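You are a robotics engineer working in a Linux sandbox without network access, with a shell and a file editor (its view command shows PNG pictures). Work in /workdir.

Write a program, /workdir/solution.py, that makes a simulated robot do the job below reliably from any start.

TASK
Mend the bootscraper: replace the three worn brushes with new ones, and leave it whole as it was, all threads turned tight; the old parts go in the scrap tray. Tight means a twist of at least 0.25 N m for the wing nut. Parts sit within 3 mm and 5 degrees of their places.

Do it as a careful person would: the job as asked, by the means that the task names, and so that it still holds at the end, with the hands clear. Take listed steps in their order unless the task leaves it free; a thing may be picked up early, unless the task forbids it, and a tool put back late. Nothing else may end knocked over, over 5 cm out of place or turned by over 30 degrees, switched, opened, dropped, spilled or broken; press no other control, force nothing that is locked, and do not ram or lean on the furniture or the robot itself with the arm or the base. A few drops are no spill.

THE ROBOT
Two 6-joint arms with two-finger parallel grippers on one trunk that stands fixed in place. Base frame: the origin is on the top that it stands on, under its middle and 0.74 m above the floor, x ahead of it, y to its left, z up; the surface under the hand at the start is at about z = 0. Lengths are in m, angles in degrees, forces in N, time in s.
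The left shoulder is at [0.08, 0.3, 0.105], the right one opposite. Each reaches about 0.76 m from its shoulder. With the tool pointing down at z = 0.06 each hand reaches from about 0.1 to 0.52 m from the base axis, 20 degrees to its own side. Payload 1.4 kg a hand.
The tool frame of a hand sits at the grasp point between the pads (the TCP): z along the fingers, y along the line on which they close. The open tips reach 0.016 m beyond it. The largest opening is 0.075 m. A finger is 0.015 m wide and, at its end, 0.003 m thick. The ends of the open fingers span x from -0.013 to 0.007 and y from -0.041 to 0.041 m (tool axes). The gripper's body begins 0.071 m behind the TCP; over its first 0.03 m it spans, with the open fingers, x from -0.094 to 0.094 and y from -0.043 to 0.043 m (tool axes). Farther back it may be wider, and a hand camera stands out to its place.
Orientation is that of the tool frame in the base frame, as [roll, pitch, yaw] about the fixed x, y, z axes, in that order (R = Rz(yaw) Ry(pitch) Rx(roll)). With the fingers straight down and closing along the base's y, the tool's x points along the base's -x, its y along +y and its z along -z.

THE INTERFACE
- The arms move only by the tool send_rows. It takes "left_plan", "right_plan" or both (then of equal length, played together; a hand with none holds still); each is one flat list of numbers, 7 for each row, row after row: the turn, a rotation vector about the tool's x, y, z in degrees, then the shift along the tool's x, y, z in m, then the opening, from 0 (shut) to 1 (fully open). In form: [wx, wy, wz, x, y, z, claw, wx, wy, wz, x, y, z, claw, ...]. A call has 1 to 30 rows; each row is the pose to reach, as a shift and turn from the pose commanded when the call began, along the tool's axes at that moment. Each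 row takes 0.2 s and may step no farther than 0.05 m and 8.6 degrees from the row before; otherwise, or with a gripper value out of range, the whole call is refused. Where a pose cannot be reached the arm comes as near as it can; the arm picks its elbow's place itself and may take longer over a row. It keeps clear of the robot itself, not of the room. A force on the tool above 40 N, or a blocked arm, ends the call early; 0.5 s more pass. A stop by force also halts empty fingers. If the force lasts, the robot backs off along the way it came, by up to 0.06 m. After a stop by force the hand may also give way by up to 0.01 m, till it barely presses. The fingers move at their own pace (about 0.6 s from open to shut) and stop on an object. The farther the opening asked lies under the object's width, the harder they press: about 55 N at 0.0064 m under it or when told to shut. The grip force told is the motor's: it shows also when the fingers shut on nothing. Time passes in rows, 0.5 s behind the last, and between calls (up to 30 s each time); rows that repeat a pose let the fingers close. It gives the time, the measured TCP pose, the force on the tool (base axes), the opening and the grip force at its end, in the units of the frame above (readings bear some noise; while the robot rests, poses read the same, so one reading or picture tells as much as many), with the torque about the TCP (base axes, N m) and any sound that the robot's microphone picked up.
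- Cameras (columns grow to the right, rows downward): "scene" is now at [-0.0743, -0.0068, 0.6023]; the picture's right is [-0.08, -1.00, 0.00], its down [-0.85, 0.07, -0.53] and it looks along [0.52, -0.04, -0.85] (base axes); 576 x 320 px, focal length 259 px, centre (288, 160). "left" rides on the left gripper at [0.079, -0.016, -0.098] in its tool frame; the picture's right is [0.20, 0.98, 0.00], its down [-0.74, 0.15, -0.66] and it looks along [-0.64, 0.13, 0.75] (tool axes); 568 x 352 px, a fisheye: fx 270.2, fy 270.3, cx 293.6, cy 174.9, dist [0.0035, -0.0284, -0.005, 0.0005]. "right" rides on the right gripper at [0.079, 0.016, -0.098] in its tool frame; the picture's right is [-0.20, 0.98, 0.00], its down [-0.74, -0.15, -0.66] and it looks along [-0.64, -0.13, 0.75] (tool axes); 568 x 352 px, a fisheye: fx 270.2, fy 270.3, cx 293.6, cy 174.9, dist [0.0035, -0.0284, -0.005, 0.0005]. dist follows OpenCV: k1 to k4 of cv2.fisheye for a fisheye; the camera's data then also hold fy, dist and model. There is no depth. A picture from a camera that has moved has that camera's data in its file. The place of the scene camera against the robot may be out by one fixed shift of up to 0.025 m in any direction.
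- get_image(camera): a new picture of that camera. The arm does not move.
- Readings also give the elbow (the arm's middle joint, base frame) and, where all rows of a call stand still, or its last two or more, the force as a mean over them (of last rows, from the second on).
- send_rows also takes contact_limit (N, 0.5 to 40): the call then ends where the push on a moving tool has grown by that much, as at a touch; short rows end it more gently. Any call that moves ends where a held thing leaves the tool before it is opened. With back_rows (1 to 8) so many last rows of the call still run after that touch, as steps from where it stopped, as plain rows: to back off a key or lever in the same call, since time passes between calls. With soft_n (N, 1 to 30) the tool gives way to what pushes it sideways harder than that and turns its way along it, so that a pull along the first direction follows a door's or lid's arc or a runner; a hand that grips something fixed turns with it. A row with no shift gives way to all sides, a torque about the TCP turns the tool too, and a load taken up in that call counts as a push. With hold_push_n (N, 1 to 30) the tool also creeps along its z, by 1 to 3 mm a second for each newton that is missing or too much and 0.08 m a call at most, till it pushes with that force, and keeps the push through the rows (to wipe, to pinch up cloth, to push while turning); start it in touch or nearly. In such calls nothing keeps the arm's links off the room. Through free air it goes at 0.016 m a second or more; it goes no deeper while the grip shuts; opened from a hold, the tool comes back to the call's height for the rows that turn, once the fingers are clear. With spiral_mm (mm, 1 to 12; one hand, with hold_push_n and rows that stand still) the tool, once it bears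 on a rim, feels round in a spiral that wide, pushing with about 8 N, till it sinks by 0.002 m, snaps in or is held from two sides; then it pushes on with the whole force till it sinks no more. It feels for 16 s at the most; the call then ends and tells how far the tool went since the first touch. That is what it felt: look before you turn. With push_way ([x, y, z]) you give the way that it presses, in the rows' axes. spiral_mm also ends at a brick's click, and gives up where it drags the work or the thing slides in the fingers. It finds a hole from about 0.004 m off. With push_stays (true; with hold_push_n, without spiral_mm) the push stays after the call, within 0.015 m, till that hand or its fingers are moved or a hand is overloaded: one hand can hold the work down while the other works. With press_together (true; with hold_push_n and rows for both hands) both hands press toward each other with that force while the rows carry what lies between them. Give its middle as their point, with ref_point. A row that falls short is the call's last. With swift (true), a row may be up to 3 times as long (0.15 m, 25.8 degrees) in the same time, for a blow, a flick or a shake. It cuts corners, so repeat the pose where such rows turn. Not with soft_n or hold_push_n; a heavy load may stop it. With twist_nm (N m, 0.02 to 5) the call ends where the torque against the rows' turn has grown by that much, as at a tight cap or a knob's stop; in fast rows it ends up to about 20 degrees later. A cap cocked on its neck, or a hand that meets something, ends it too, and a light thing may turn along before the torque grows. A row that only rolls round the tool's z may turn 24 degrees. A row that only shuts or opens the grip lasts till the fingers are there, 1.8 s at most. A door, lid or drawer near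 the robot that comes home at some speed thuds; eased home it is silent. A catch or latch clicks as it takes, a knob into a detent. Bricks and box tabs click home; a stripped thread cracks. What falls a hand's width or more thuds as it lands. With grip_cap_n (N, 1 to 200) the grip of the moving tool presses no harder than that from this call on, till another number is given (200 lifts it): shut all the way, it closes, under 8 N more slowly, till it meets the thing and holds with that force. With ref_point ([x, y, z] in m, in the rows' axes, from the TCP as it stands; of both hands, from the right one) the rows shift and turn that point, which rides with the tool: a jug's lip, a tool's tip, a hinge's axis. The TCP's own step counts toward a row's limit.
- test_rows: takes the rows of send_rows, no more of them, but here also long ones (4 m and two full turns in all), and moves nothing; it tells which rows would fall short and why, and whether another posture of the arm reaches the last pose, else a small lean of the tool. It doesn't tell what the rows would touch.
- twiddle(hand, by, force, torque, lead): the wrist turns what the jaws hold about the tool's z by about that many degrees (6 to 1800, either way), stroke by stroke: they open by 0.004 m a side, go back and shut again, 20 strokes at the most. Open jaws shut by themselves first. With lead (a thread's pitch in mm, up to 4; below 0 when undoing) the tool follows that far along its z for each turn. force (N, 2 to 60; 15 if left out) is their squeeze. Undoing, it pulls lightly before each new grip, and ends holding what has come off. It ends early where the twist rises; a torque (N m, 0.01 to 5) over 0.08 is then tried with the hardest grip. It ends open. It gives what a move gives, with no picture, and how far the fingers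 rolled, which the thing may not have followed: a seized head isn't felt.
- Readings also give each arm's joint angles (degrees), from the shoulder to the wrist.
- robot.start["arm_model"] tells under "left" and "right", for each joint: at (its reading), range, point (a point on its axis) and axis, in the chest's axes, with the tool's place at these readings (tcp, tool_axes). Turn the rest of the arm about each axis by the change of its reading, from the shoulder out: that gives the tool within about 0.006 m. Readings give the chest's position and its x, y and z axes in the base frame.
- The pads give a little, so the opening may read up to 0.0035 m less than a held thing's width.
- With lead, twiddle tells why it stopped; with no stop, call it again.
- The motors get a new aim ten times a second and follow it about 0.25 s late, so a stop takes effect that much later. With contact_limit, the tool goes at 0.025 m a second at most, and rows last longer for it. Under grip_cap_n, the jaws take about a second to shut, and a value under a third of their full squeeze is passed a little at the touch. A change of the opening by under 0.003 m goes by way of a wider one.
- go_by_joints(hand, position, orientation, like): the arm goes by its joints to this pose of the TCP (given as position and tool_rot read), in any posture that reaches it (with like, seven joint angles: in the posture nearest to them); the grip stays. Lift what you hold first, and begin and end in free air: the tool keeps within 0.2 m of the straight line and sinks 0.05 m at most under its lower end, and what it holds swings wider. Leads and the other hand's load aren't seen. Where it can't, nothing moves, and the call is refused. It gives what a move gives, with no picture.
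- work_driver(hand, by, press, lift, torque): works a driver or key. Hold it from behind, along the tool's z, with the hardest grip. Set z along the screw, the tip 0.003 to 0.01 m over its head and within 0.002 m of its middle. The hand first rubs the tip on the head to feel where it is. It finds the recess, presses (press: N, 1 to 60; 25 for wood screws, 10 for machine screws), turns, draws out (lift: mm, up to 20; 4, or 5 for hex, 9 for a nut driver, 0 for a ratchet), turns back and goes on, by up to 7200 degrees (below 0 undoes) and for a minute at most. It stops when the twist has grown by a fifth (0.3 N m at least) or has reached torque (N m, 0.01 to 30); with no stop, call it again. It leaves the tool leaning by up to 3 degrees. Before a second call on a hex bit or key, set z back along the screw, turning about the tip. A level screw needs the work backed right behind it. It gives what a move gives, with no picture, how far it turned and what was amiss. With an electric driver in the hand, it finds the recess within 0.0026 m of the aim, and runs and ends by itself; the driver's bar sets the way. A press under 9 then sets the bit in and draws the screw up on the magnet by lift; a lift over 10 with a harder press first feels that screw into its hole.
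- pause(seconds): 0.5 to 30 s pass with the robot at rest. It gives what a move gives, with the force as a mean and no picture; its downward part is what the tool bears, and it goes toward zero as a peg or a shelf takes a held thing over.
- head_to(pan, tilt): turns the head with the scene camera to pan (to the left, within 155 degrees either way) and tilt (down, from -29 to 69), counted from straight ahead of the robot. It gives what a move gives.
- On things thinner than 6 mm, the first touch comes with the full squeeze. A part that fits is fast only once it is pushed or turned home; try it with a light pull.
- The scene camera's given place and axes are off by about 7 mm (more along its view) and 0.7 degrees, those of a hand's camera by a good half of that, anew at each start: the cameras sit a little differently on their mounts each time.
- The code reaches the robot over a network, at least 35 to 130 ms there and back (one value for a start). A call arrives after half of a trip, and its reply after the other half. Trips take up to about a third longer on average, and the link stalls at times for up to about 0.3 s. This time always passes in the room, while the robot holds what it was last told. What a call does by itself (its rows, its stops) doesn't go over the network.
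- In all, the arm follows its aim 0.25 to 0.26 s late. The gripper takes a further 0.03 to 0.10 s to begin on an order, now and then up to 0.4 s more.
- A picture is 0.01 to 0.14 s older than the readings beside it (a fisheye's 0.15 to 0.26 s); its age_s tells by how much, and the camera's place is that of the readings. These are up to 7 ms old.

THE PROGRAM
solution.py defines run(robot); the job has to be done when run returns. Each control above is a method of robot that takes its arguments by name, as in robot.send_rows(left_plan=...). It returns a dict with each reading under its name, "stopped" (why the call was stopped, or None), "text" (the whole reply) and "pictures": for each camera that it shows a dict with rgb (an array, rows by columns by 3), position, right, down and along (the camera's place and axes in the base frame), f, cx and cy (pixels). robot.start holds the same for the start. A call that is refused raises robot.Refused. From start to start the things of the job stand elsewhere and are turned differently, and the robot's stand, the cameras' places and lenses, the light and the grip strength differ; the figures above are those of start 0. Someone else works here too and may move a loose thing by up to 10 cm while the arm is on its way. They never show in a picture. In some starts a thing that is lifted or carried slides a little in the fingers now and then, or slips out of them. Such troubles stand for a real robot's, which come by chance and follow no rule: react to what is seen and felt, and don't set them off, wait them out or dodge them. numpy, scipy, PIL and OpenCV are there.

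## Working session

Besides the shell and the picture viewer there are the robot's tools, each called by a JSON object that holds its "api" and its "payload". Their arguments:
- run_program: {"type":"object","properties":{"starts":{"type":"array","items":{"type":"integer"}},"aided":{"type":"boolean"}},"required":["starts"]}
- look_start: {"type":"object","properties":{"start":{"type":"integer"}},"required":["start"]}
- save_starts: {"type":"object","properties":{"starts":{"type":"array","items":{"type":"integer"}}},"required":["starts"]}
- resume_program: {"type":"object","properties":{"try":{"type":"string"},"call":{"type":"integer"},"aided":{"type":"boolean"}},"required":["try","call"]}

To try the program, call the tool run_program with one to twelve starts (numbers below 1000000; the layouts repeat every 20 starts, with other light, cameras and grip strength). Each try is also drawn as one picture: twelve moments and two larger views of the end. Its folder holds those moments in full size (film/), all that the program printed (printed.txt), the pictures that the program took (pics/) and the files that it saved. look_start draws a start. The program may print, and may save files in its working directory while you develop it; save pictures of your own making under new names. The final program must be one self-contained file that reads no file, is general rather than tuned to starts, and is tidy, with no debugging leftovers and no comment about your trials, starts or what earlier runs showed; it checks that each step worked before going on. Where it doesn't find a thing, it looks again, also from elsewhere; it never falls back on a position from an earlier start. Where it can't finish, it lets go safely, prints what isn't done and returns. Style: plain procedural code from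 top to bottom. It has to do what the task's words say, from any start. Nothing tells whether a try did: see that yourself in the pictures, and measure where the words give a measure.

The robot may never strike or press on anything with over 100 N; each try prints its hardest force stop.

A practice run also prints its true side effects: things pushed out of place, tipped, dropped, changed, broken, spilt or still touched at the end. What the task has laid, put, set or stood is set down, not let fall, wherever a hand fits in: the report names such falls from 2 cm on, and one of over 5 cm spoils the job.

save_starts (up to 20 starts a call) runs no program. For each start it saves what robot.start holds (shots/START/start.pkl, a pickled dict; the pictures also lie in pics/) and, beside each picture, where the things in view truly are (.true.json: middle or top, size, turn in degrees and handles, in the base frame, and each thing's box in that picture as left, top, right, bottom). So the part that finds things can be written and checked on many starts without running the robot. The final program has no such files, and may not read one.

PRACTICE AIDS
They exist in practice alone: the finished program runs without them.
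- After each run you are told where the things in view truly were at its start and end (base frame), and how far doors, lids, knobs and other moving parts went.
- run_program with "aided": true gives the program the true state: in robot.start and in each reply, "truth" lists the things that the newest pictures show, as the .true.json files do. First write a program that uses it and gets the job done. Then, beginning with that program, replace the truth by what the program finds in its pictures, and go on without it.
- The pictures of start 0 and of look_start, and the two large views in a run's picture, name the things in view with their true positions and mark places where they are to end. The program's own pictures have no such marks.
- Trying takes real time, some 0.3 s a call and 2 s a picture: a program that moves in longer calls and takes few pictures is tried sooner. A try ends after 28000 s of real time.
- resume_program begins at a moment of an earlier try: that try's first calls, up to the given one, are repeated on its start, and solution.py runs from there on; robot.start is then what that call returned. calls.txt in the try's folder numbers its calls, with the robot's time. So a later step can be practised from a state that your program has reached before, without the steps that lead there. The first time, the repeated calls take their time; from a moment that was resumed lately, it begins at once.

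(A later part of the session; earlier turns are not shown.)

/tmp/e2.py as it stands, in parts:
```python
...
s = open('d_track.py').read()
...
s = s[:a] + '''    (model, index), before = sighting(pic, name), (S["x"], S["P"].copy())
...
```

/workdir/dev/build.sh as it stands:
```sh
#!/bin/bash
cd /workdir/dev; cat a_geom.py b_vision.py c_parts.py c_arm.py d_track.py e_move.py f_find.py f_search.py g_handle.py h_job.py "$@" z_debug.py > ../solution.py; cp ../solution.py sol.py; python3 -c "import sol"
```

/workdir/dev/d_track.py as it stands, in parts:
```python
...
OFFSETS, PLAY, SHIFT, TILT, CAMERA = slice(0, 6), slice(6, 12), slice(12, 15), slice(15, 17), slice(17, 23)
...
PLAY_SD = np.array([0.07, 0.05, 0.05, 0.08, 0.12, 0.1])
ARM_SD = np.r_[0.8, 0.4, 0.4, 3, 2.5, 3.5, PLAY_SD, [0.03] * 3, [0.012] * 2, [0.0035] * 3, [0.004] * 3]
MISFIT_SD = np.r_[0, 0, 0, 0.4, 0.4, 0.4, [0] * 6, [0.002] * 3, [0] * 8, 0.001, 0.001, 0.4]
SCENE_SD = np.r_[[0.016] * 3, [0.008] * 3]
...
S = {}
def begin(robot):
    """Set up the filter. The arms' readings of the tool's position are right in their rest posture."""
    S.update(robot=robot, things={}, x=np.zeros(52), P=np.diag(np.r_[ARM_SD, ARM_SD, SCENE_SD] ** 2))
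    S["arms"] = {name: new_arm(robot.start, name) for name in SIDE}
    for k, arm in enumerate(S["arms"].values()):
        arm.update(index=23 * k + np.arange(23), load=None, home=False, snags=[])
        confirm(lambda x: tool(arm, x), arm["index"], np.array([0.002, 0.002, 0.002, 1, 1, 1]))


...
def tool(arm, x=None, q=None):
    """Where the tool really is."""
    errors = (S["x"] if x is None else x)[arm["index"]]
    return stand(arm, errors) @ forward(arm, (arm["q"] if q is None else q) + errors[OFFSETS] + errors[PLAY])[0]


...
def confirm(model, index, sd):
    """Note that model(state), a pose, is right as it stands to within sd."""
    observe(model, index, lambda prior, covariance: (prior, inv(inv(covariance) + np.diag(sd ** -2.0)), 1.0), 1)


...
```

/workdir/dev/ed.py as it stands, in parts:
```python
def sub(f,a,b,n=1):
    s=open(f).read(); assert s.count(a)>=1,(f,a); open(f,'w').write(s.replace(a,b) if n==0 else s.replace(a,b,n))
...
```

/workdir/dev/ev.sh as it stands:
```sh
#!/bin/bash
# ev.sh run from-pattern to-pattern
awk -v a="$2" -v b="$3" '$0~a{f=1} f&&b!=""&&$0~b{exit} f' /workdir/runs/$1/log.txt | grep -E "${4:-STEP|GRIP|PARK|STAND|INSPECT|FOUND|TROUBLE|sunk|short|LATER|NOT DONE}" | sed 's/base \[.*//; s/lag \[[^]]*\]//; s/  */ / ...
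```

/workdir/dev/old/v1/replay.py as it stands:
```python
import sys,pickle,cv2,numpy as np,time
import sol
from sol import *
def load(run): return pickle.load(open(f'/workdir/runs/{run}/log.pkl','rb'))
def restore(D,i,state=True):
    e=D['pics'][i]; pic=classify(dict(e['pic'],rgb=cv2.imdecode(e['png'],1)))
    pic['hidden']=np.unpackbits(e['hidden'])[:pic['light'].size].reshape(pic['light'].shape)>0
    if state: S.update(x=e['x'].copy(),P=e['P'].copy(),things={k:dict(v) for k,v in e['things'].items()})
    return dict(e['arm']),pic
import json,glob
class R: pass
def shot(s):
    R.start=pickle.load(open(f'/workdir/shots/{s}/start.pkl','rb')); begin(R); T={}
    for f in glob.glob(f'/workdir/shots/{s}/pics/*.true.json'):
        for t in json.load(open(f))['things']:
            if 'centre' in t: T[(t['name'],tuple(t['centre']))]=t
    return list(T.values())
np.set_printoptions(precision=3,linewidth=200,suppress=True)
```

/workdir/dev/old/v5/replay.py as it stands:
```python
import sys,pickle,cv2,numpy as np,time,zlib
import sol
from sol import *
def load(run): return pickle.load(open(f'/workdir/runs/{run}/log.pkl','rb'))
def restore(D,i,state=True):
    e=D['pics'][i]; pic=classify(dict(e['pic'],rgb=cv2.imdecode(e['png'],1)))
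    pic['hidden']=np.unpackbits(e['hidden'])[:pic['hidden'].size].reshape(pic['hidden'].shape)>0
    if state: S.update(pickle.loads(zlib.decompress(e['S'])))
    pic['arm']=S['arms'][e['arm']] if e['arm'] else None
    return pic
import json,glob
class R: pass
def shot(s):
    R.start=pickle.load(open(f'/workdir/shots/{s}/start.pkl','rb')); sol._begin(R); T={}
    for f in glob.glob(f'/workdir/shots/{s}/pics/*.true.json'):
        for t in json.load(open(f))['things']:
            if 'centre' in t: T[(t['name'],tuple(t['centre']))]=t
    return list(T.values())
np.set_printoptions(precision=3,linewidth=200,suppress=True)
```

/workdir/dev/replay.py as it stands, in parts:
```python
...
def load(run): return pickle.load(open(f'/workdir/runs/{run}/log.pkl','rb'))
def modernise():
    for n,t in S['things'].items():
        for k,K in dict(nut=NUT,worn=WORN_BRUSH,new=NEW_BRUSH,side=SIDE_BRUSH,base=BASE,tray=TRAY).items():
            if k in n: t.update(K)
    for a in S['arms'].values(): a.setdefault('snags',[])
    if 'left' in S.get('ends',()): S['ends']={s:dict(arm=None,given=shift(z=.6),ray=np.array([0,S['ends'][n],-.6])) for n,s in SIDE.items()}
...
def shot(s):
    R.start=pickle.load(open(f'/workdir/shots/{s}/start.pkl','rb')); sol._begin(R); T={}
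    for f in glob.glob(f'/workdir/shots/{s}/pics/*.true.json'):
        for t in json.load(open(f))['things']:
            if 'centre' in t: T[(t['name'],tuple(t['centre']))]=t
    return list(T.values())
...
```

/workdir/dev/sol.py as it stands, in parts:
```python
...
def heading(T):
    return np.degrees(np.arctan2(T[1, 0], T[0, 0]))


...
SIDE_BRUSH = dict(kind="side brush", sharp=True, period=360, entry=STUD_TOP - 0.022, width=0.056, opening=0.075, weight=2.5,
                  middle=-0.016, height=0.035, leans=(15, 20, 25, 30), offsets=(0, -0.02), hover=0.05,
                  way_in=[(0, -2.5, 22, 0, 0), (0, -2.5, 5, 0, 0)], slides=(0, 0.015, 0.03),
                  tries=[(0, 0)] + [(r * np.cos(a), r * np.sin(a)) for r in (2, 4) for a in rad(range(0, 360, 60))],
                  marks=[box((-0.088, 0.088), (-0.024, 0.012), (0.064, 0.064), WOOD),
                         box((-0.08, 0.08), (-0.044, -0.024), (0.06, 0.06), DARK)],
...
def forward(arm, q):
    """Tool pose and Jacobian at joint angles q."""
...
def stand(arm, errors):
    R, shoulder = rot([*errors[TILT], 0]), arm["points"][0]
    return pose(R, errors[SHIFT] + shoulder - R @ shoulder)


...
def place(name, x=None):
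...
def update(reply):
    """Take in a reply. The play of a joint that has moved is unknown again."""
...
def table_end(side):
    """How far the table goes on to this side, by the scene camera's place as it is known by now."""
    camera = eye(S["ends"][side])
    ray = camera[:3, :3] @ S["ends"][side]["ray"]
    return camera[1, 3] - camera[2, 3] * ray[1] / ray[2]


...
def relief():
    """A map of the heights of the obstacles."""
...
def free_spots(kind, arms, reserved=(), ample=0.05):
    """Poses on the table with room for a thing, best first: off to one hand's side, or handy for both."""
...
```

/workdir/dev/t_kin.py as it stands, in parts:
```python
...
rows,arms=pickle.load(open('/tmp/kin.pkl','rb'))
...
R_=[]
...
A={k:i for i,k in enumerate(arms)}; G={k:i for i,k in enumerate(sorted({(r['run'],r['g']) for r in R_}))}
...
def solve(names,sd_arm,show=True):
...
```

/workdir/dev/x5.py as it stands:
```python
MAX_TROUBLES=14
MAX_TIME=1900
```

```bash
cd /workdir/dev; cat e_move.py
```

```text
# ---------------------------------------------------------------- moving

def update(reply):
    """Take in a reply. The play of a joint that has moved is unknown again."""
    for arm in S["arms"].values():
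        before = arm["q"]
        take_readings(arm, reply)
        kept = np.exp(-np.abs(arm["q"] - before) / 2)
        i = arm["index"][PLAY]
        S["x"][i] *= kept
        S["P"][i, :] *= kept[:, None]
        S["P"][:, i] *= kept
        S["P"][i, i] += (1 - kept ** 2) * PLAY_SD ** 2
    return reply


def holds(arm, width, play=0.004):
    return abs(arm["gap"] - width) < play and arm["squeeze"] > 5


def lose_track(name):
    """Note that a part is no longer held or seated, but lies somewhere near where it was."""
    thing = S["things"][name]
    if thing["host"] in SIDE:
        S["arms"][thing["host"]]["load"] = None
    put(name, place(name), 0.003, 3)
    thing["lost"] = True


def check_load(arm):
    """Raise Trouble if the load has left the fingers, or hangs in them otherwise than it was taken."""
    thing = arm["load"]
    if thing and not holds(arm, arm["held gap"], 0.0025):
        update(S["robot"].pause(seconds=1))
        if arm["gap"] < 0.002 or arm["squeeze"] < 5:
            lose_track(thing["name"])
            raise Trouble("the %s slipped out of the fingers" % thing["name"])
        if not holds(arm, arm["held gap"], 0.0025):
            arm["held gap"] = arm["gap"]
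            thing.update(askew=thing["askew"] or thing["kind"] != "worn brush", seat=thing["seat"] @ shift(z=-thing["width"] / 3))
            raise Trouble("the %s has shifted in the fingers" % thing["name"])


def plan_for(arm, aims):
    """Joint aims as rows, with rotation vectors that run on past half a turn."""
    plan, turned = [], np.zeros(3)
    for aim in aims:
        row = unnudge(inv(arm["sent"]) @ forward(arm, aim)[0])
        turned = row[3:] * (1 - 2 * np.pi / norm(row[3:])) if norm(row[3:] - turned) > np.pi else row[3:]
        plan += [*np.degrees(turned), *row[:3], np.clip(arm["opening"] / OPEN, 0, 1)]
    return {arm["name"] + "_plan": [float(v) for v in plan]}


def settle(arm):
    """Make the pose where the arm is its commanded pose."""
    position, orientation, angles = arm["told"]
    try:
        update(S["robot"].go_by_joints(hand=arm["name"], position=position, orientation=orientation, like=angles))
    except S["robot"].Refused:
        log("REFUSED")  #D
        return
    arm["aim"] = inverse(arm, pose_from(position, orientation), arm["motors"])[0]
    arm.update(sent=forward(arm, arm["aim"])[0], jolted=False)


def send(arm, aims, opening=None, **options):
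    """Send joint aims as rows. Returns why the arm was stopped, or None."""
    arm.update(opening=arm["opening"] if opening is None else opening, home=False)
    rows, last, scale = [], arm["aim"], 3 if options.get("swift") else 1
    for aim in aims:
        distance, degrees = apart(forward(arm, last)[0], forward(arm, aim)[0])
        rows += list(np.linspace(last, aim, int(max(distance / 0.047, degrees / 8.3) / scale) + 2)[1:])
        last = aim
    for first in range(0, len(rows), 30):
        try:
            reply = update(S["robot"].send_rows(**plan_for(arm, rows[first:first + 30]), **options))
        except S["robot"].Refused as refusal:
            raise Trouble("a move was refused: %s" % refusal)
        arm["aim"] = rows[first:first + 30][-1]
        arm["sent"] = forward(arm, arm["aim"])[0]
        note_move(arm, reply, options)  #D
        stopped = reply["stopped"] or next((key for key in reply if "out of reach" in key), None)
        if stopped:
            arm.update(aim=arm["motors"], sent=arm["read"], jolted=True)
        if stopped and not reply["stopped"]:
            settle(arm)
        check_load(arm)
        if stopped:
            return stopped
    return None


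def strain(arm, q, press=0.0):
    """How far the motors must be aimed past q to bear the hand and its load, and to press down with this force."""
    T, J = forward(arm, q)
    lift = np.array([0, 0, arm["load"]["weight"] if arm["load"] else 0])
    lever = T[:3, :3] @ arm["load"]["seat"][:3, 3] if arm["load"] else np.zeros(3)
    return J.T @ np.r_[lift - [0, 0, press], np.cross(lever, lift)] / STIFFNESS - sag(arm, q)


def follow_joints(arm, path, opening=None, press=0.0, **options):
    """Follow joint readings, one a row, aiming ahead of friction and load."""
    q, aims = arm["q"], []
    lead = arm["aim"] - q - strain(arm, q)
    for goal in path:
        lag = FRICTION + BACKLASH + DRAG * (reach(arm, forward(arm, goal)[0]) - 0.2)
        lead = np.clip(lead + 8 * (goal - q), -lag, lag)
        aims.append(np.clip(goal + lead + strain(arm, goal, press), *(arm["range"] + [0.2, -0.2]).T))
        q = goal
    return send(arm, aims, opening, **options)


def leaned(arm, T, margin=2.0, near=None):
    """The joint readings for T, with the tool leaned away from the shoulder, or else towards it, till T is reached."""
    out = rad(bearing(arm, T @ shift(z=-0.18)))
    for way in 1, -1:
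        angle = 0.0
        while angle < 55:
            tilt = rot(way * rad(angle) * np.array([np.sin(out), -np.cos(out), 0]))
            q, left = joints_for(arm, pose(tilt @ T[:3, :3], T[:3, 3]), near)
            if left >= margin:
                return q
            angle += np.clip((margin - left) / 1.5, 0.1, 5)
    raise Trouble("the %s hand cannot reach %s" % (arm["name"], T[:3, 3].round(2)))


def joint_path(arm, poses, margin):
    path = [arm["q"]]
    for T in poses:
        path.append(leaned(arm, T, margin, path[-1]))
    return path[1:]


def follow(arm, poses, opening=None, **options):
    """Follow true tool poses, one a row."""
    return follow_joints(arm, joint_path(arm, poses, 0.8), opening, **options)


def line(A, B, step):
    """Poses in a straight line from just after A to B."""
    distance, degrees = apart(A, B)
    return [blend(A, B, t) for t in np.linspace(0, 1, int(max(distance, degrees / 240) / step) + 2)[1:]]


def go(arm, *goals, step=0.02, **options):
    """Go straight from pose to pose."""
    stopped = follow(arm, [T for A, B in zip((tool(arm), *goals), goals) for T in line(A, B, step)], **options)
    log("    off", (1000 * (tool(arm) - goals[-1])[:3, 3]).round(1), np.degrees(rotvec(tool(arm)[:3, :3] @ goals[-1][:3, :3].T)).round(1))  #D
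    return stopped


def grip(arm, opening, force=200):
    return send(arm, [arm["aim"]], opening, grip_cap_n=force)


def ease(arm, poses):
    """The degrees left to the nearest limit in any of these poses."""
    return min(min(margin, 105 - abs(q[5])) for q, margin in (joints_for(arm, T) for T in poses))


def within_reach(arm, poses):
    return all(ease(arm, [T]) > 2 for T in poses)


def allowed(arm, poses):
    """Whether the wrist has room at these poses, and the robot's own check lets the arm pass through them."""
    if wrist_room(arm, poses).min() < 0:
        return False
    make_way(arm)
    stops = [arm["aim"], *(leaned(arm, T) for T in poses)]
    path = [q for a, b in zip(stops, stops[1:]) for q in np.linspace(a, b, 7)[1:]]
    text = S["robot"].test_rows(**plan_for(arm, path))["text"]
    log("  TEST", (1000 * poses[-1][:3, 3]).round(), text[:300])  #D
    return "every row is in reach" in text


# ---------------------------------------------------------------- keeping clear

BODY = np.r_[cloud([box((-0.094, 0.094), (-0.043, 0.043), (-0.11, -0.071), DARK)], 0.018),
             cloud([box((-0.085, 0), (-0.04, 0.04), (-0.2, -0.135), DARK)], 0.04)]
ROBOT = [box((-0.1, 0.05), (-0.05, 0.05), (0, 0.7), UNKNOWN), box((-1, -0.04), (-1, 1), (0, 0.005), UNKNOWN)] + [
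    part for y in (-0.3, 0.3) for part in (box((0.02, 0.1), (y - 0.105, y + 0.105), (0, 0.02), UNKNOWN),
                                           box((0, 0.115), (y - 0.055, y + 0.055), (0, 0.16), UNKNOWN))]
LEAFLET = [box((0.135, 0.4), (-0.31, 0.31), (0, 0.5), UNKNOWN)]
TABLE_TOP = [(np.eye(4), [box((-1, 1), (-1, 1), (-1, 0), TABLE)])]
MAP_CELL, MAP_SIZE = 0.004, 500


def hand_points(opening, end=0.01):
    """Points all over the hand, up to this far beyond the TCP."""
    fingers = np.concatenate([finger_points(hull, opening, side) for hull in FINGER_HULLS for side in (-1, 1)])
    return np.r_[BODY, np.unique(fingers[fingers[:, 2] < end].round(4), axis=0)]


def bulk(arm, opening):
    """Points all over the hand and what it holds."""
    held = [apply(arm["load"]["seat"], cloud(arm["load"]["boxes"]))] if arm["load"] else []
    return np.concatenate([hand_points(opening), *held])


def table_end(side):
    """How far the table goes on to this side, by the scene camera's place as it is known by now."""
    camera = eye(S["ends"][side])
    ray = camera[:3, :3] @ S["ends"][side]["ray"]
    return camera[1, 3] - camera[2, 3] * ray[1] / ray[2]


def wrist_room(arm, poses):
    """For each pose, the room between the table's end and the wrist's housing, which stands out away from the shoulder."""
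    x, y = (spread(poses, [(0, 0, -0.185)])[:, 0, :2] - arm["points"][0][:2]).T
    return arm["side"] * (table_end(arm["side"]) - arm["points"][0][1] - y - 0.04 * y / np.hypot(x, y)) - 0.06


def obstacles():
    """The robot's own stand, what lies beyond the table's ends, and the things at rest: poses with boxes."""
    beyond = [box((-1, 1), (end, 3 * end), (0, 1), UNKNOWN) for end in (table_end(1), table_end(-1))]
    return [(np.eye(4), ROBOT + beyond)] + [(place(name), S["things"][name]["boxes"]) for name in resting()]


def spread(poses, points):
    """These points at each of these poses."""
    poses = np.array(poses)
    return points @ poses[:, :3, :3].transpose(0, 2, 1) + poses[:, None, :3, 3]


def clearance(poses, points, reserved=()):
    """For each pose, how near these points come to an obstacle."""
    points, room = spread(poses, points), np.full(len(poses), 0.1)
    for T, boxes in [*reserved, *obstacles()]:
        x, y, z = np.moveaxis(apply(inv(T), points), -1, 0)
        for low, high, _, _ in boxes:
            gaps = [np.abs(v - (a + b) / 2) - (b - a) / 2 for v, a, b in zip((x, y, z), low, high)]
            room = np.minimum(room, np.maximum(np.maximum(gaps[0], gaps[1]), gaps[2]).min(1))
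    return room


def intrusion(poses, points):
    """For each pose, how far these points reach into the space behind the bootscraper, where its leaflet leans."""
    if "base" not in S["things"]:
        return np.zeros(len(poses))
    x, y, z = np.moveaxis(spread(inv(place("base")) @ poses, points), -1, 0)
    return np.maximum(np.minimum(x - 0.125 - 0.7 * z, 0.31 - np.abs(y)).max(1), 0)


def cells(points):
    return np.clip(points[..., :2] / MAP_CELL + MAP_SIZE / 2 + 0.5, 0, MAP_SIZE - 1).astype(np.int32)


def other_arm(arm):
    return S["arms"]["left" if arm["name"] == "right" else "right"]


def relief():
    """A map of the heights of the obstacles."""
    heights = np.zeros((MAP_SIZE, MAP_SIZE), np.float32)
    solids = [apply(T, cloud([b], 9)) for T, boxes in obstacles() for b in boxes]
    for corners in sorted(solids, key=lambda corners: corners[:, 2].max()):
        cv2.fillConvexPoly(heights, cv2.convexHull(cells(corners)), corners[:, 2].max())
    return heights


def skyline():
    """A map of the heights at which a hand and its load pass safely over the table."""
    return cv2.dilate(relief(), cv2.getStructuringElement(cv2.MORPH_ELLIPSE, (7, 7))) + 0.022


def lack_of_height(sky, poses, points):
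    """For each pose, by how much it would have to rise for these points to be above the skyline."""
    points = spread(poses, points)
    x, y = np.moveaxis(cells(points), -1, 0)
    return (sky[y, x] - points[..., 2]).max(1)


def yaw_of(arm, T):
    """The tool's yaw, counted the way round that the wrist takes."""
    return bearing(arm, T) + wrap(heading(T @ turn(y=180)) - bearing(arm, T))


def route(arm, A, B, via, share, sky, points):
    """Poses from above A to above B, as low as is safe, with this share of the turn done at via. Returns cost, poses."""
    yaws, knots = [yaw_of(arm, A), yaw_of(arm, B)], np.array([[*A[:2, 3], 0], [*via, share], [*B[:2, 3], 1]])
    first, last = (turn(z=-yaw)[:3, :3] @ T[:3, :3] for yaw, T in zip(yaws, (A, B)))
    tilt, steps = rotvec(first.T @ last), [knots[:1]]
    for a, b in zip(knots, knots[1:]):
        degrees = (b - a)[2] * np.hypot(yaws[1] - yaws[0], np.degrees(norm(tilt)))
        steps.append(np.linspace(a, b, 2 * int(max(norm((b - a)[:2]) / 0.034, degrees / 7.5) + 0.99) + 1)[1:])
    x, y, t = np.concatenate(steps).T
    yaw, poses = np.interp(t, [0, 1], yaws), np.tile(np.eye(4), (len(t), 1, 1))
    poses[:, :3, :3] = (Rotation.from_rotvec(np.outer(rad(yaw), [0, 0, 1])).as_matrix() @ first
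                        @ Rotation.from_rotvec(np.outer(t, tilt)).as_matrix())
    poses[:, 0, 3], poses[:, 1, 3] = x, y
    need = np.pad(lack_of_height(sky, poses, points), 1)
    need, poses, yaw = np.max([need[:-2], need[1:-1], need[2:]], 0)[::2], poses[::2], yaw[::2]
    z = np.clip(need, 0 if arm["load"] else np.clip(min(A[2, 3], B[2, 3]), 0.1, 0.15), 0.22)
    z[0], z[-1] = max(z[0], A[2, 3]), max(z[-1], B[2, 3])
    poses[:, 2, 3] = z = (z - 0.025 * np.abs(np.subtract.outer(range(len(z)), range(len(z))))).max(1)
    out = poses[:, :2, 3] - arm["points"][0][:2]
    far, wrist = norm(out, axis=1), np.abs(yaw - np.degrees(np.arctan2(out[:, 1], out[:, 0])))
    stretch = far + 1.25 * np.maximum(z, 0.06) - 0.34 * (out * poses[:, :2, 2]).sum(1) / far - 0.52
    crowding = 0.2 - norm(poses[:, :2, 3] - other_arm(arm)["read"][:2, 3], axis=1)
    faults = need - z, 0.17 - far, (wrist - 102) / 500, stretch / 4, crowding, intrusion(poses, points), -wrist_room(arm, poses)
    heights = np.r_[z, np.arange(z[0], A[2, 3], -0.03), np.arange(z[-1], B[2, 3], -0.03)]
    return (0.04 + heights ** 2 * (16 if arm["load"] else 1)).sum() + 30 * np.maximum(faults, 0).sum(), list(poses)


def way_to(arm, T, opening=None):
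    """Joint readings along the cheapest of many routes through free air to T, or None."""
    A, sky, points = tool(arm), skyline(), bulk(arm, max(opening or 0, arm["gap"]))
    routes, best = [(0, [A])], (np.inf, None)
    if norm((T - A)[:2, 3]) > 0.025 or apart(A, T)[1] > 15:
        vias = [(A + T)[:2, 3] / 2 + (x, y) for x in ticks(0.19, 0.06) for y in ticks(0.19, 0.06)] + [A[:2, 3], T[:2, 3]]
        routes = sorted((route(arm, A, T, via, share, sky, points) for via in vias for share in (0, 0.5, 1)),
                        key=lambda choice: choice[0])
    for cost, poses in routes[:25]:
        if cost < best[0]:
            rise = line(A, poses[0], 0.03) if poses[0][2, 3] > A[2, 3] + 0.003 else []
            try:
                path = joint_path(arm, rise + poses[1:] + line(poses[-1], T, 0.03), 2)
            except Trouble:
                continue
            true = np.array([tool(arm, q=q) for q in path])
            cruise = slice(len(rise), len(rise) + len(poses) - 2)
            lack = np.maximum(lack_of_height(sky, true, points), 0)[cruise]
            if cost + 30 * lack.sum() < best[0] and (lack.sum() < 0.02 or clearance(true, points)[cruise].min() > 0):
                best = cost + 30 * lack.sum(), path
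                info = "top %.0f lack %.0f rows %d" % (1000 * true[:, 2, 3].max(), 1000 * max(lack, default=0), len(path))  #D
    if best[1]: log(" travel cost %.2f" % best[0], info)  #D
    return best[1]


def travel(arm, T, opening=None):
    if arm["jolted"]:
        settle(arm)
    path = way_to(arm, T, opening)
    if not path:
        raise Trouble("the %s arm finds no way to %s" % (arm["name"], T[:3, 3].round(2)))
    path = [arm["q"], *path]
    stopped = follow_joints(arm, path[1:], opening)
    if stopped or apart(tool(arm), T)[0] > 0.015:
        arm["snags"] += [T, tool(arm)]
        got = norm(path - arm["q"], axis=1).argmin()
        follow_joints(arm, path[max(got - 4, 0):max(got, 1) if stopped else -1][::-1])
        raise Trouble("the %s arm was held up on its way" % arm["name"])


def snagged(arm, T):
    """Whether the arm has been held up at about this place, or on its way there."""
    return any(apart(T, snag)[0] < 0.05 for snag in arm["snags"])


def go_home(arm):
    if not arm["home"]:
        T = shift(0.2, arm["side"] * np.clip(abs(table_end(arm["side"])) - 0.15, 0.3, 0.44), 0.15)
        travel(arm, T @ down(yaw=bearing(arm, T)))
        arm["home"] = True


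def make_way(arm):
    go_home(other_arm(arm))
```

```bash
cd /workdir/dev; ls -la /tmp/kin.pkl; cat > t_kin2.py <<'E'
exec(open('t_kin.py').read().split("sd=np.r_[.8,.8,.8")[0])
sd=np.r_[.8,.8,.8,3,2.5,3.5,[.03]*3,.012,.012]
X,e=solve(['tilty','q1','q2','q3'],sd)
X,e=solve(['tilty','q1'],sd)
X,e=solve([],sd)
keys=[k for k in A if sum((r['run'],r['arm'])==k for r in R_)>25]
U=X[[A[k] for k in keys]]
print(np.corrcoef(U[:,[1,2,9,10]].T).round(2))
# error of the tool at rest
for k in keys[:12]:
    a=arms[k]; x=X[A[k]]; T0=forward(a,a['at'])[0]; q=a['at']+x[:6]
    e_=np.zeros(23); e_[:6]=x[:6]; e_[12:15]=x[6:9]; e_[15:17]=x[9:11]
    T1=stand(a,e_)@forward(a,q)[0]
    print(k,x[[0,1,2]].round(2),x[9:].round(3),(1000*(T1-T0)[:3,3]).round(1), 'filter', a['x'][[0,1,2]].round(2), a['x'][15:17].round(3))
E
time python3 t_kin2.py
```

```text
-rw-r--r-- 1 agent agent 1686310 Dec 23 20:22 /tmp/kin.pkl
1516
median abs mm [0.21 0.23 0.23] rms [0.31 0.35 0.44] {'tilty': -1.77, 'q1': 1.04, 'q2': -0.19, 'q3': 0.75}
left 10 mean [-0.085 -0.117  0.025 -1.519  0.299  0.909 -0.002 -0.001 -0.003  0.     0.002] sd [0.444 0.197 0.307 2.714 2.117 2.768 0.011 0.006 0.003 0.004 0.005]
right 18 mean [ 0.067  0.093  0.022  0.412  0.306 -0.232  0.006  0.    -0.005 -0.    -0.002] sd [0.522 0.328 0.354 2.549 1.856 1.434 0.009 0.003 0.003 0.004 0.006]
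median abs mm [0.2  0.23 0.23] rms [0.31 0.35 0.44] {'tilty': -1.78, 'q1': 1.02}
left 10 mean [-0.085 -0.114 -0.116 -0.816  0.286  0.895 -0.002 -0.001 -0.003  0.     0.002] sd [0.444 0.196 0.29  2.703 2.116 2.773 0.011 0.006 0.003 0.004 0.005]
right 18 mean [ 0.064  0.089 -0.122  1.115  0.295 -0.234  0.006  0.    -0.005 -0.    -0.002] sd [0.521 0.325 0.355 2.554 1.852 1.435 0.009 0.003 0.003 0.004 0.006]
median abs mm [0.21 0.22 0.24] rms [0.31 0.35 0.45] {}
left 10 mean [-0.087  0.701 -0.102 -0.826  0.258  0.909 -0.003 -0.001 -0.003  0.    -0.011] sd [0.444 0.239 0.301 2.704 2.121 2.759 0.011 0.006 0.003 0.004 0.005]
right 18 mean [ 0.069  0.923 -0.05   1.055  0.298 -0.21   0.006  0.    -0.005 -0.    -0.017] sd [0.518 0.321 0.356 2.569 1.846 1.435 0.009 0.003 0.003 0.004 0.006]
[[ 1.   -0.05  0.26 -0.65]
 [-0.05  1.    0.21 -0.43]
 [ 0.26  0.21  1.   -0.27]
 [-0.65 -0.43 -0.27  1.  ]]
('017_start23', 'left') [-0.75  0.86  0.18] [ 0.006 -0.021] [-0.9 -0.8  0.1] filter [-0.89  0.85  0.13] [ 0.006 -0.021]
('017_start24', 'left') [ 0.25  0.51 -0.17] [-0.003 -0.01 ] [-0.8  0.3 -5.3] filter [ 0.19  0.79 -0.38] [-0.    -0.014]
('017_start32', 'left') [-0.38  0.66  0.36] [ 0.    -0.012] [ 0.6 -0.2 -0.9] filter [-0.67  1.05 -0.23] [ 0.003 -0.021]
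('017_start47', 'right') [ 0.41  1.65 -0.02] [ 0.006 -0.02 ] [-0.1 -0.8 -7.2] filter [ 0.7   0.8  -0.22] [ 0.003 -0.016]
('017_start48', 'left') [0.34 1.03 0.09] [ 0.    -0.014] [ 0.5 -0.4 -3.7] filter [ 0.33  0.72 -0.07] [ 0.004 -0.015]
('018_start55', 'right') [0.01 1.   0.63] [-0.001 -0.027] [-0.9 -0.3 -0.6] filter [0.24 0.92 0.64] [ 0.005 -0.03 ]
('018_start60', 'right') [ 1.27  1.26 -0.02] [-0.005 -0.03 ] [-1.5 -0.5 -5.6] filter [1.35 1.18 0.17] [-0.001 -0.027]
('018_start61', 'right') [-1.12  0.91 -0.55] [-0.01  -0.012] [-1.4  1.2 -1.4] filter [-0.78  0.8  -0.13] [-0.007 -0.015]
('018_start62', 'right') [ 0.19  1.24 -0.07] [ 0.002 -0.016] [ 0.   0.8 -6.9] filter [ 0.22 -0.08 -0.05] [-0.002 -0.006]
('018_start66', 'right') [ 0.44  0.91 -0.57] [ 0.001 -0.014] [-1.5 -0.9 -2.8] filter [ 0.37  0.66 -0.13] [ 0.007 -0.011]
('018_start68', 'left') [ 0.31  0.79 -0.28] [-0.004 -0.006] [ 0.1 -0.6 -6.7] filter [ 0.02  1.28 -0.42] [ 0.003 -0.018]
('018_start69', 'right') [-0.1   0.75  0.05] [-0.003 -0.018] [-1.   0.4 -1.7] filter [ 0.23 -0.03  0.42] [-0.    -0.011]
real	0m1.838s
user	0m1.949s
sys	0m0.061s
```

```bash
cd /workdir/dev; cat replay.py; cat f_find.py
```

```text
import sys,pickle,cv2,numpy as np,time,zlib
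import sol
from sol import *
def load(run): return pickle.load(open(f'/workdir/runs/{run}/log.pkl','rb'))
def modernise():
    for n,t in S['things'].items():
        for k,K in dict(nut=NUT,worn=WORN_BRUSH,new=NEW_BRUSH,side=SIDE_BRUSH,base=BASE,tray=TRAY).items():
            if k in n: t.update(K)
    for a in S['arms'].values(): a.setdefault('snags',[])
    if 'left' in S.get('ends',()): S['ends']={s:dict(arm=None,given=shift(z=.6),ray=np.array([0,S['ends'][n],-.6])) for n,s in SIDE.items()}
def check(run,k):
    D=load(run); S.update(pickle.loads(zlib.decompress([c for c in D['checks'] if c[0]==k][0][2]))); modernise(); return D
def restore(D,i,state=True):
    e=D['pics'][i]; pic=classify(dict(e['pic'],rgb=cv2.imdecode(e['png'],1)))
    pic['hidden']=np.unpackbits(e['hidden'])[:pic['hidden'].size].reshape(pic['hidden'].shape)>0
    if state: S.update(pickle.loads(zlib.decompress(e['S'])))
    for n,t in S['things'].items():
        for k,K in dict(nut=NUT,worn=WORN_BRUSH,new=NEW_BRUSH,side=SIDE_BRUSH,base=BASE,tray=TRAY).items():
            if k in n: t.update(K)
        t.setdefault("askew",False); t.setdefault("alarms",0)
    modernise()
    pic['arm']=S['arms'][e['arm']] if e['arm'] else None
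    return pic
import json,glob
class R: pass
def shot(s):
    R.start=pickle.load(open(f'/workdir/shots/{s}/start.pkl','rb')); sol._begin(R); T={}
    for f in glob.glob(f'/workdir/shots/{s}/pics/*.true.json'):
        for t in json.load(open(f))['things']:
            if 'centre' in t: T[(t['name'],tuple(t['centre']))]=t
    return list(T.values())
np.set_printoptions(precision=3,linewidth=200,suppress=True)


# ---------------------------------------------------------------- finding things

def spots(pics, kind, centre, radius, z=0.0, marks=None):
    """Poses at which the pictures show a thing of this kind, best first."""
    if not kind["marks"]:
        found = [hit for pic in pics if pic["arm"] for hit in spot_nut(pic, centre, min(radius, 0.15), z, 0.35)]
    else:
        found = spot(pics, marks or kind["marks"], kind["period"], centre, radius, z, kind.get("least", 0.3))
    log("  spots", [("%.2f" % score, (1000 * T[:3, 3]).round(), round(heading(T))) for score, T in found[:5]])  #D
    return [T for _, T in found if -0.05 < T[0, 3] < 0.75 and table_end(-1) - 0.1 < T[1, 3] < table_end(1) + 0.1]


def can_look(arm, T, sky, points):
    """Whether these points of the hand and its load have room at T."""
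    return (0.15 < reach(arm, T) < 0.55 and lack_of_height(sky, [T], points)[0] < 0.005 and not intrusion([T], points)[0]
            and wrist_room(arm, [T])[0] > 0 and not snagged(arm, T))


def views(centre):
    """Ever more pictures of the table: from the head, then from the hands, beginning near this point."""
    for arm in S["arms"].values():
        go_home(arm)
    yield scene_photo()
    posts = [(arm, shift(*arm["points"][0][:2]) @ turn(z=yaw) @ down(distance, 0, 0.15)) for arm in S["arms"].values()
             for distance, step in ((0.2, 45), (0.33, 30)) for yaw in range(-90, 91, step)]
    visited = []
    for arm, T in sorted(posts, key=lambda post: norm(post[1][:2, 3] - centre)):
        if (all(apart(T, other)[0] > 0.1 for other in visited) and can_look(arm, T, skyline(), bulk(arm, OPEN))
                and allowed(arm, [T])):
            visited.append(T)
            travel(arm, T)
            yield photo(arm)


def respot(pic, name, radius):
    """Search a picture for a standing thing within this radius of where it was."""
    thing, was, least = S["things"][name], place(name), 0.55 if pic["arm"] else 0.35
    twins = [place(other) for other in resting() if other != name and S["things"][other]["kind"] == thing["kind"]]
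    for T in spots([pic], thing, was[:2, 3], radius, was[2, 3], assembly(name, "marks")):
        if all(apart(T, twin)[0] > apart(T, was)[0] for twin in twins):
            before, turned = (S["x"].copy(), S["P"].copy()), heading(was) - heading(T)
            put(name, T @ turn(z=turned - wrap(turned, thing["period"])), 0.1, 30)
            sd = 0.01 if thing["marks"] else 0.0005
            confirm(*sighting(pic, name), np.array([sd, sd, 1, 1, 1, rad(4)]))
            if not thing["marks"] or see(pic, name, least) >= least or not thing["sharp"]:
                return True
            S["x"], S["P"] = before
    return False


def recognise(pic, name):
    """Whether the picture shows a thing: a part anywhere near, the base or the tray about where it was."""
    thing = S["things"][name]
    if "width" in thing:
        return respot(pic, name, 0.05) or respot(pic, name, 0.2)
    least = max(0.65 - 0.1 * thing["misses"], 0.45)
    if see(pic, name, least) >= least:
        return True
    doubt(name, 0.006, 2)
    return see(pic, name, least + 0.1) >= least + 0.1


def vagueness(pic, goal):
    """How ill a picture taken from there would tell where goal lies on the base (m)."""
    seen = inv(eye(pic)) @ place("base")
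    edges, normals, colours = features(pic, "base")[0](seen)
    edges, normals = edges[colours == BLUE], normals[colours == BLUE]
    prior_info = np.diag(np.r_[0.01, 0.01, 0.005, 0.015, 0.015, 0.04] ** -2.0)
    info = align(pic, seen, edges, normals, pixels(pic, apply(seen, edges)), seen, prior_info, 1)[1]
    lever = np.c_[np.eye(3), -cross_matrix(apply(inv(place("base")), goal[:3, 3]))]
    return np.sqrt(np.trace(lever @ inv(info) @ lever.T))


def lookouts(arm, name, goal, opening):
    """Poses near goal for looking at a thing, best first. A load is kept level and low."""
    sky, points, options, wide = skyline(), bulk(arm, opening), [], name == "base"
    pic = masked(arm, S["robot"].start["pictures"][arm["name"]], opening, arm["load"])
    level = flat(goal @ turn(y=180)) @ shift(z=goal[2, 3])
    hand = inv(level) @ goal if arm["load"] else down(lean=-10)
    poses = [level @ shift(-back, aside, up) @ turn(z=yaw) @ hand for back in (0.04, 0.08, 0.12, 0.18, 0)[:4 + wide]
             for up in (0.08, 0.055, 0.04)[:3 if wide or arm["load"] else 1:1 + wide]
             for aside in (0, 0.07, -0.07, 0.14, -0.14)[:1 + 4 * wide] for yaw in (0, 30, -30)[:1 + 2 * wide]]
    costs = [apart(T, goal)[0] / 150 + apart(T, goal)[1] / 80000 + bool(arm["load"]) * (T - goal)[2, 3] / 40 for T in poses]
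    for k in np.argsort(costs):
        if poses[k][2, 3] > 0.2 or len(options) > 2 and costs[k] + 0.001 > min(options)[0]:
            continue
        try:
            pic["q"] = leaned(arm, poses[k])
        except Trouble:
            continue
        T = tool(arm, q=pic["q"])
        if can_look(arm, T, sky, points):
            options.append((costs[k] + (vagueness(pic, goal) if wide else 0), len(options), T))
    log("  lookouts", len(options), [("%.1f" % (1000 * o[0]), (1000 * (inv(level) @ o[2])[:3, 3]).round(), round(heading(inv(level) @ o[2] @ turn(y=180)))) for o in sorted(options)[:2]])  #D
    return [T for _, _, T in sorted(options)]


def find(arm, name, goal, opening=None):
    """Go and find a thing on which the hand is to work at goal. If it is not near its place, raise Trouble."""
    make_way(arm)
    thing, was = S["things"][name], place(name)
    options = lookouts(arm, name, goal, opening or arm["gap"]) if thing["marks"] else []
    options, looks = options[:12] + [shift(z=thing.get("hover", 0.08)) @ goal], 0
    for T in options:
        if looks < 2 and (T is options[-1] or allowed(arm, [T])):
            travel(arm, T, opening)
            looks += 1
            if recognise(photo(arm), name):
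                break
    else:
        if "width" in thing:
            lose_track(name)
        elif any(respot(pic, name, 0.25) for pic in views(was[:2, 3])):
            thing["misses"] += 1
        else:
            raise Missing("the %s is nowhere to be seen" % name)
        raise Trouble("the %s was not at its place" % name)
    if "width" not in thing:
        thing["misses"] = 0
    distance, degrees = apart(was, place(name))
    if distance > 0.025 or degrees > (12 if thing["marks"] else 35):
        raise Trouble("the %s was not at its place" % name)


def check_place(arm, name):
    """Take a last look from close by, and raise Trouble if the thing is no longer where it was found.

    The wider view counts for more, once it has shown twice over that the thing is there after all."""
    thing, pic, was = S["things"][name], photo(arm), place(name)
    if thing["sharp"]:
        there = see(pic, name, 0.7) > 0.4
    else:
        there = any(apart(T, was)[0] < 0.02 for T in spots([pic], thing, was[:2, 3], 0.03, was[2, 3]))
    thing["alarms"] = 0 if there else (thing["alarms"] + 1) % 3
    if thing["alarms"]:
        doubt(name, 0.005, 2)
        raise Trouble("the %s has been moved" % name)


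def end_in_view(pics, side):
    """The ray in which the last picture shows the end of the bare table beside a shoulder."""
    ys = side * np.arange(0.42, 0.8, 0.005)
    bare = np.max([overhead(pic, pic["maps"][GREY], np.arange(-0.02, 0.03, 0.005), ys, 0) for pic in pics], 0)
    end = ys[np.argmax(np.r_[bare.mean(1)[:-1], 0] < 0.3)] - 0.015 * side
    return dict(arm=None, given=pics[-1]["given"], ray=apply(inv(eye(pics[-1])), (0, end, 0)))


def survey():
    """Gauge the hand cameras, and find the bootscraper, the tray and the new brushes."""
    pics = [scene_photo(S["robot"].start["pictures"]["scene"])]
    update(S["robot"].head_to(pan=0, tilt=60))
    pics.append(scene_photo())
    S["ends"] = {side: end_in_view(pics, side) for side in (1, -1)}
    log("ENDS", table_end(1), table_end(-1))  #D
    for arm in S["arms"].values():
        go(arm, shift(z=0.05) @ tool(arm), step=0.03)
        for x in 0.2, 0.24, 0.17:
            travel(arm, down(0.22, 0.3 * arm["side"], 0.16))
            go(arm, down(x, 0.3 * arm["side"], 0.11, 0, -15), step=0.03)
            if see_fingers(photo(arm)):
                break
        go_home(arm)
    sides = [mark for seat in SIDE_SEATS.values() for mark in moved(seat, SIDE_BRUSH["marks"][:1])]
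    wanted = [(["base"], BASE, BASE["marks"] + sides), (["tray"], TRAY, None),
              (["new brush %d" % k for k in (1, 2, 3)], NEW_BRUSH, None)]
    for pic in views((0.35, 0.3)):
        pics.append(pic)
        for names, kind, marks in wanted:
            found = [] if names[0] in S["things"] else spots(pics, kind, (0.33, 0.05), 0.6, 0, marks)
            for name, T in zip(names, found if len(found) >= len(names) else []):
                enter(name, kind)
                put(name, T, 0.03, 4)
        if all(names[0] in S["things"] for names, _, _ in wanted):
            break
    else:
        raise Missing("the bootscraper, the tray or a new brush is nowhere to be seen")
    for k, seat in enumerate(SOLE_SEATS):
        enter("worn brush %d" % (k + 1), WORN_BRUSH, "base", seat)
    for side in SIDE:
        enter(side + " side brush", SIDE_BRUSH, "base", SIDE_SEATS[side])
        enter(side + " wing nut", NUT, "base", NUT_SEATS[side])
    for name in hosted(None):
        respot(pics[2], name, 0.02)
    try:
        find(nearer_arm(place("tray")), "tray", shift(*place("tray")[:3, 3]) @ down(0, 0, 0.03))
    except Trouble as trouble:
        recover(trouble)
```

```bash
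cd /workdir/dev; cat ed.py; cat > e6.py <<'E'
from ed import *
sub('d_track.py','''[0.03] * 3, [0.012] * 2,''','''[0.03] * 3, 0.006, 0.007,''')
sub('d_track.py','''MISFIT_SD =''','''SHOULDER_DROOP, STAND_TILT = 0.95, -0.0165    # usual errors: degrees in the second joint, radians about y
MISFIT_SD =''')
sub('d_track.py','''        confirm(lambda x: tool(arm, x), arm["index"], np.array([0.002, 0.002, 0.002, 1, 1, 1]))
''','''        S["x"][arm["index"][[OFFSETS.start + 1, TILT.start + 1]]] = SHOULDER_DROOP, STAND_TILT
        confirm(lambda x: tool(arm, x), arm["index"], np.array([0.002, 0.002, 0.002, 1, 1, 1]))
''')
E
PYTHONPATH=. python3 e6.py; ./build.sh x5.py; cat > /tmp/t.py <<'E'
from replay import *
shot(0)
for a in S['arms'].values(): print((1000*(tool(a)-a['read'])[:3,3]).round(1), (1000*(tool(a,0*S['x'])-a['read'])[:3,3]).round(1))
E
PYTHONPATH=. python3 /tmp/t.py
```

```text
def sub(f,a,b,n=1):
    s=open(f).read(); assert s.count(a)>=1,(f,a); open(f,'w').write(s.replace(a,b) if n==0 else s.replace(a,b,n))
def between(f,a,b,new):
    s=open(f).read(); i=s.index(a); j=s.index(b,i) if b else len(s); open(f,'w').write(s[:i]+new+s[j:])Traceback (most recent call last):
  File "/tmp/t.py", line 1, in <module>
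    from replay import *
  File "/workdir/dev/replay.py", line 1, in <module>
    import sys,pickle,cv2,numpy as np,time,zlib
ModuleNotFoundError: No module named 'cv2'
```

```bash
cd /workdir/dev; ./ev.sh 019_start95 "STEP 2" "" | cut -c1-140 | head -60; tail -12 ../runs/019_start95/log.txt | cut -c1-200
```

```text
STEP 2 call 19 take_off_nut ('right',) cpu 8
 PARK right wing nut [ 160. -140.] room 0.02
 short -6.0
STEP 3 call 96 bring ('right side brush',) cpu 15
GRIP right side brush right [ 0.004 -0.016 0.046] lean 15 0
 PARK right side brush [ 80. -500.] room 0.02
 short -4.5
STEP 4 call 117 take_off_nut ('left',) cpu 19
 PARK left wing nut [160. -60.] room 0.008
 short -4.4
STEP 5 call 194 bring ('left side brush',) cpu 29
GRIP left side brush right [-0.004 -0.016 0.046] lean 15 0
TROUBLE left side brush slipped out of fingers
 INSPECT left side brush [337. -20. 54.] 3 rating 0.28 [335. -25. 51.] yaw 1 tilt 3
 FOUND left side brush rating 0.28 host base askew False tilt 3
GRIP left side brush right [-0.004 -0.016 0.046] lean 15 0
NOT DONE there is no room on table for left side brush
    ~~~~^^^^^^^^^^^^^^^^
  File "solution.py", line 2148, in run
    withdraw(arm)
    ~~~~~~~~^^^^^
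  File "solution.py", line 2118, in withdraw
    stand_up(arm)
    ~~~~~~~~^^^^^
  File "solution.py", line 1896, in stand_up
    room = np.min([clearance(spots @ G, np.r_[points, points - [0, 0, 0.04]]) for G in grasps], 0)
                             ~~~~~~^~~
ValueError: matmul: Input operand 1 has a mismatch in its core dimension 0, with gufunc signature (n?,k),(k,m?)->(n?,m?) (size 4 is different from 0)
```

```bash
cd /workdir/dev; echo $PYTHONPATH; export PYTHONPATH=.:$PYTHONPATH; python3 /tmp/t.py; grep -n "ENDS" ../runs/019_start95/log.txt; cat > /tmp/t.py <<'E'
from replay import *
D=load('019_start95'); S.update(pickle.loads(D['S'])); modernise()
for n in S['things']: print(n,S['things'][n]['host'],(1000*place(n)[:3,3]).round(),round(heading(place(n))))
print(table_end(1),table_end(-1),[(a['name'],[s[:3,3] for s in a['snags']]) for a in S['arms'].values()])
for a in S['arms'].values():
    print(a['name'],len(free_spots(SIDE_BRUSH,[a])), [(T[:2,3],heading(T)) for T in free_spots(SIDE_BRUSH,[a])[:5]])
h=relief(); im=(np.clip(h/0.1,0,1)*255).astype(np.uint8); im[(h>0)&(im<60)]=60
im=im[::-1,::-1][100:280,60:440]; cv2.imwrite('../pics/m.png',cv2.resize(im,None,fx=2.5,fy=2.5,interpolation=0))
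E
python3 /tmp/t.py
```

```text
[-1.7  0.   0.1] [ 0.7  0.  -0.1]
[-1.7  0.1  0.1] [ 0.7  0.1 -0.2]
6:ENDS 0.4849999999999999 -0.6
base None [ 335. -111.    0.] 0
tray None [ 348. -406.    0.] 0
new brush 1 None [574. 197.   0.] -42
new brush 2 None [190. 233.   0.] -75
new brush 3 None [360. 100.   0.] 5
worn brush 1 base [ 273. -111.    8.] 90
worn brush 2 base [ 335. -111.    8.] 90
worn brush 3 base [ 397. -111.    8.] 90
left side brush right [334.  -6. 113.] 0
left wing nut None [156. -66.   0.] 90
right side brush None [  80. -495.    0.] 180
right wing nut None [ 158. -146.    0.] 0
0.48001497744350946 -0.584333555585608 [('left', []), ('right', [])]
left 247 [(array([0.32, 0.34]), np.float64(135.0)), (array([0.32, 0.34]), np.float64(45.0)), (array([0.32, 0.34]), np.float64(90.0)), (array([0.32, 0.26]), np.float64(90.0)), (array([0.32, 0.26]), np.float64(135.0))]
right 0 []
```

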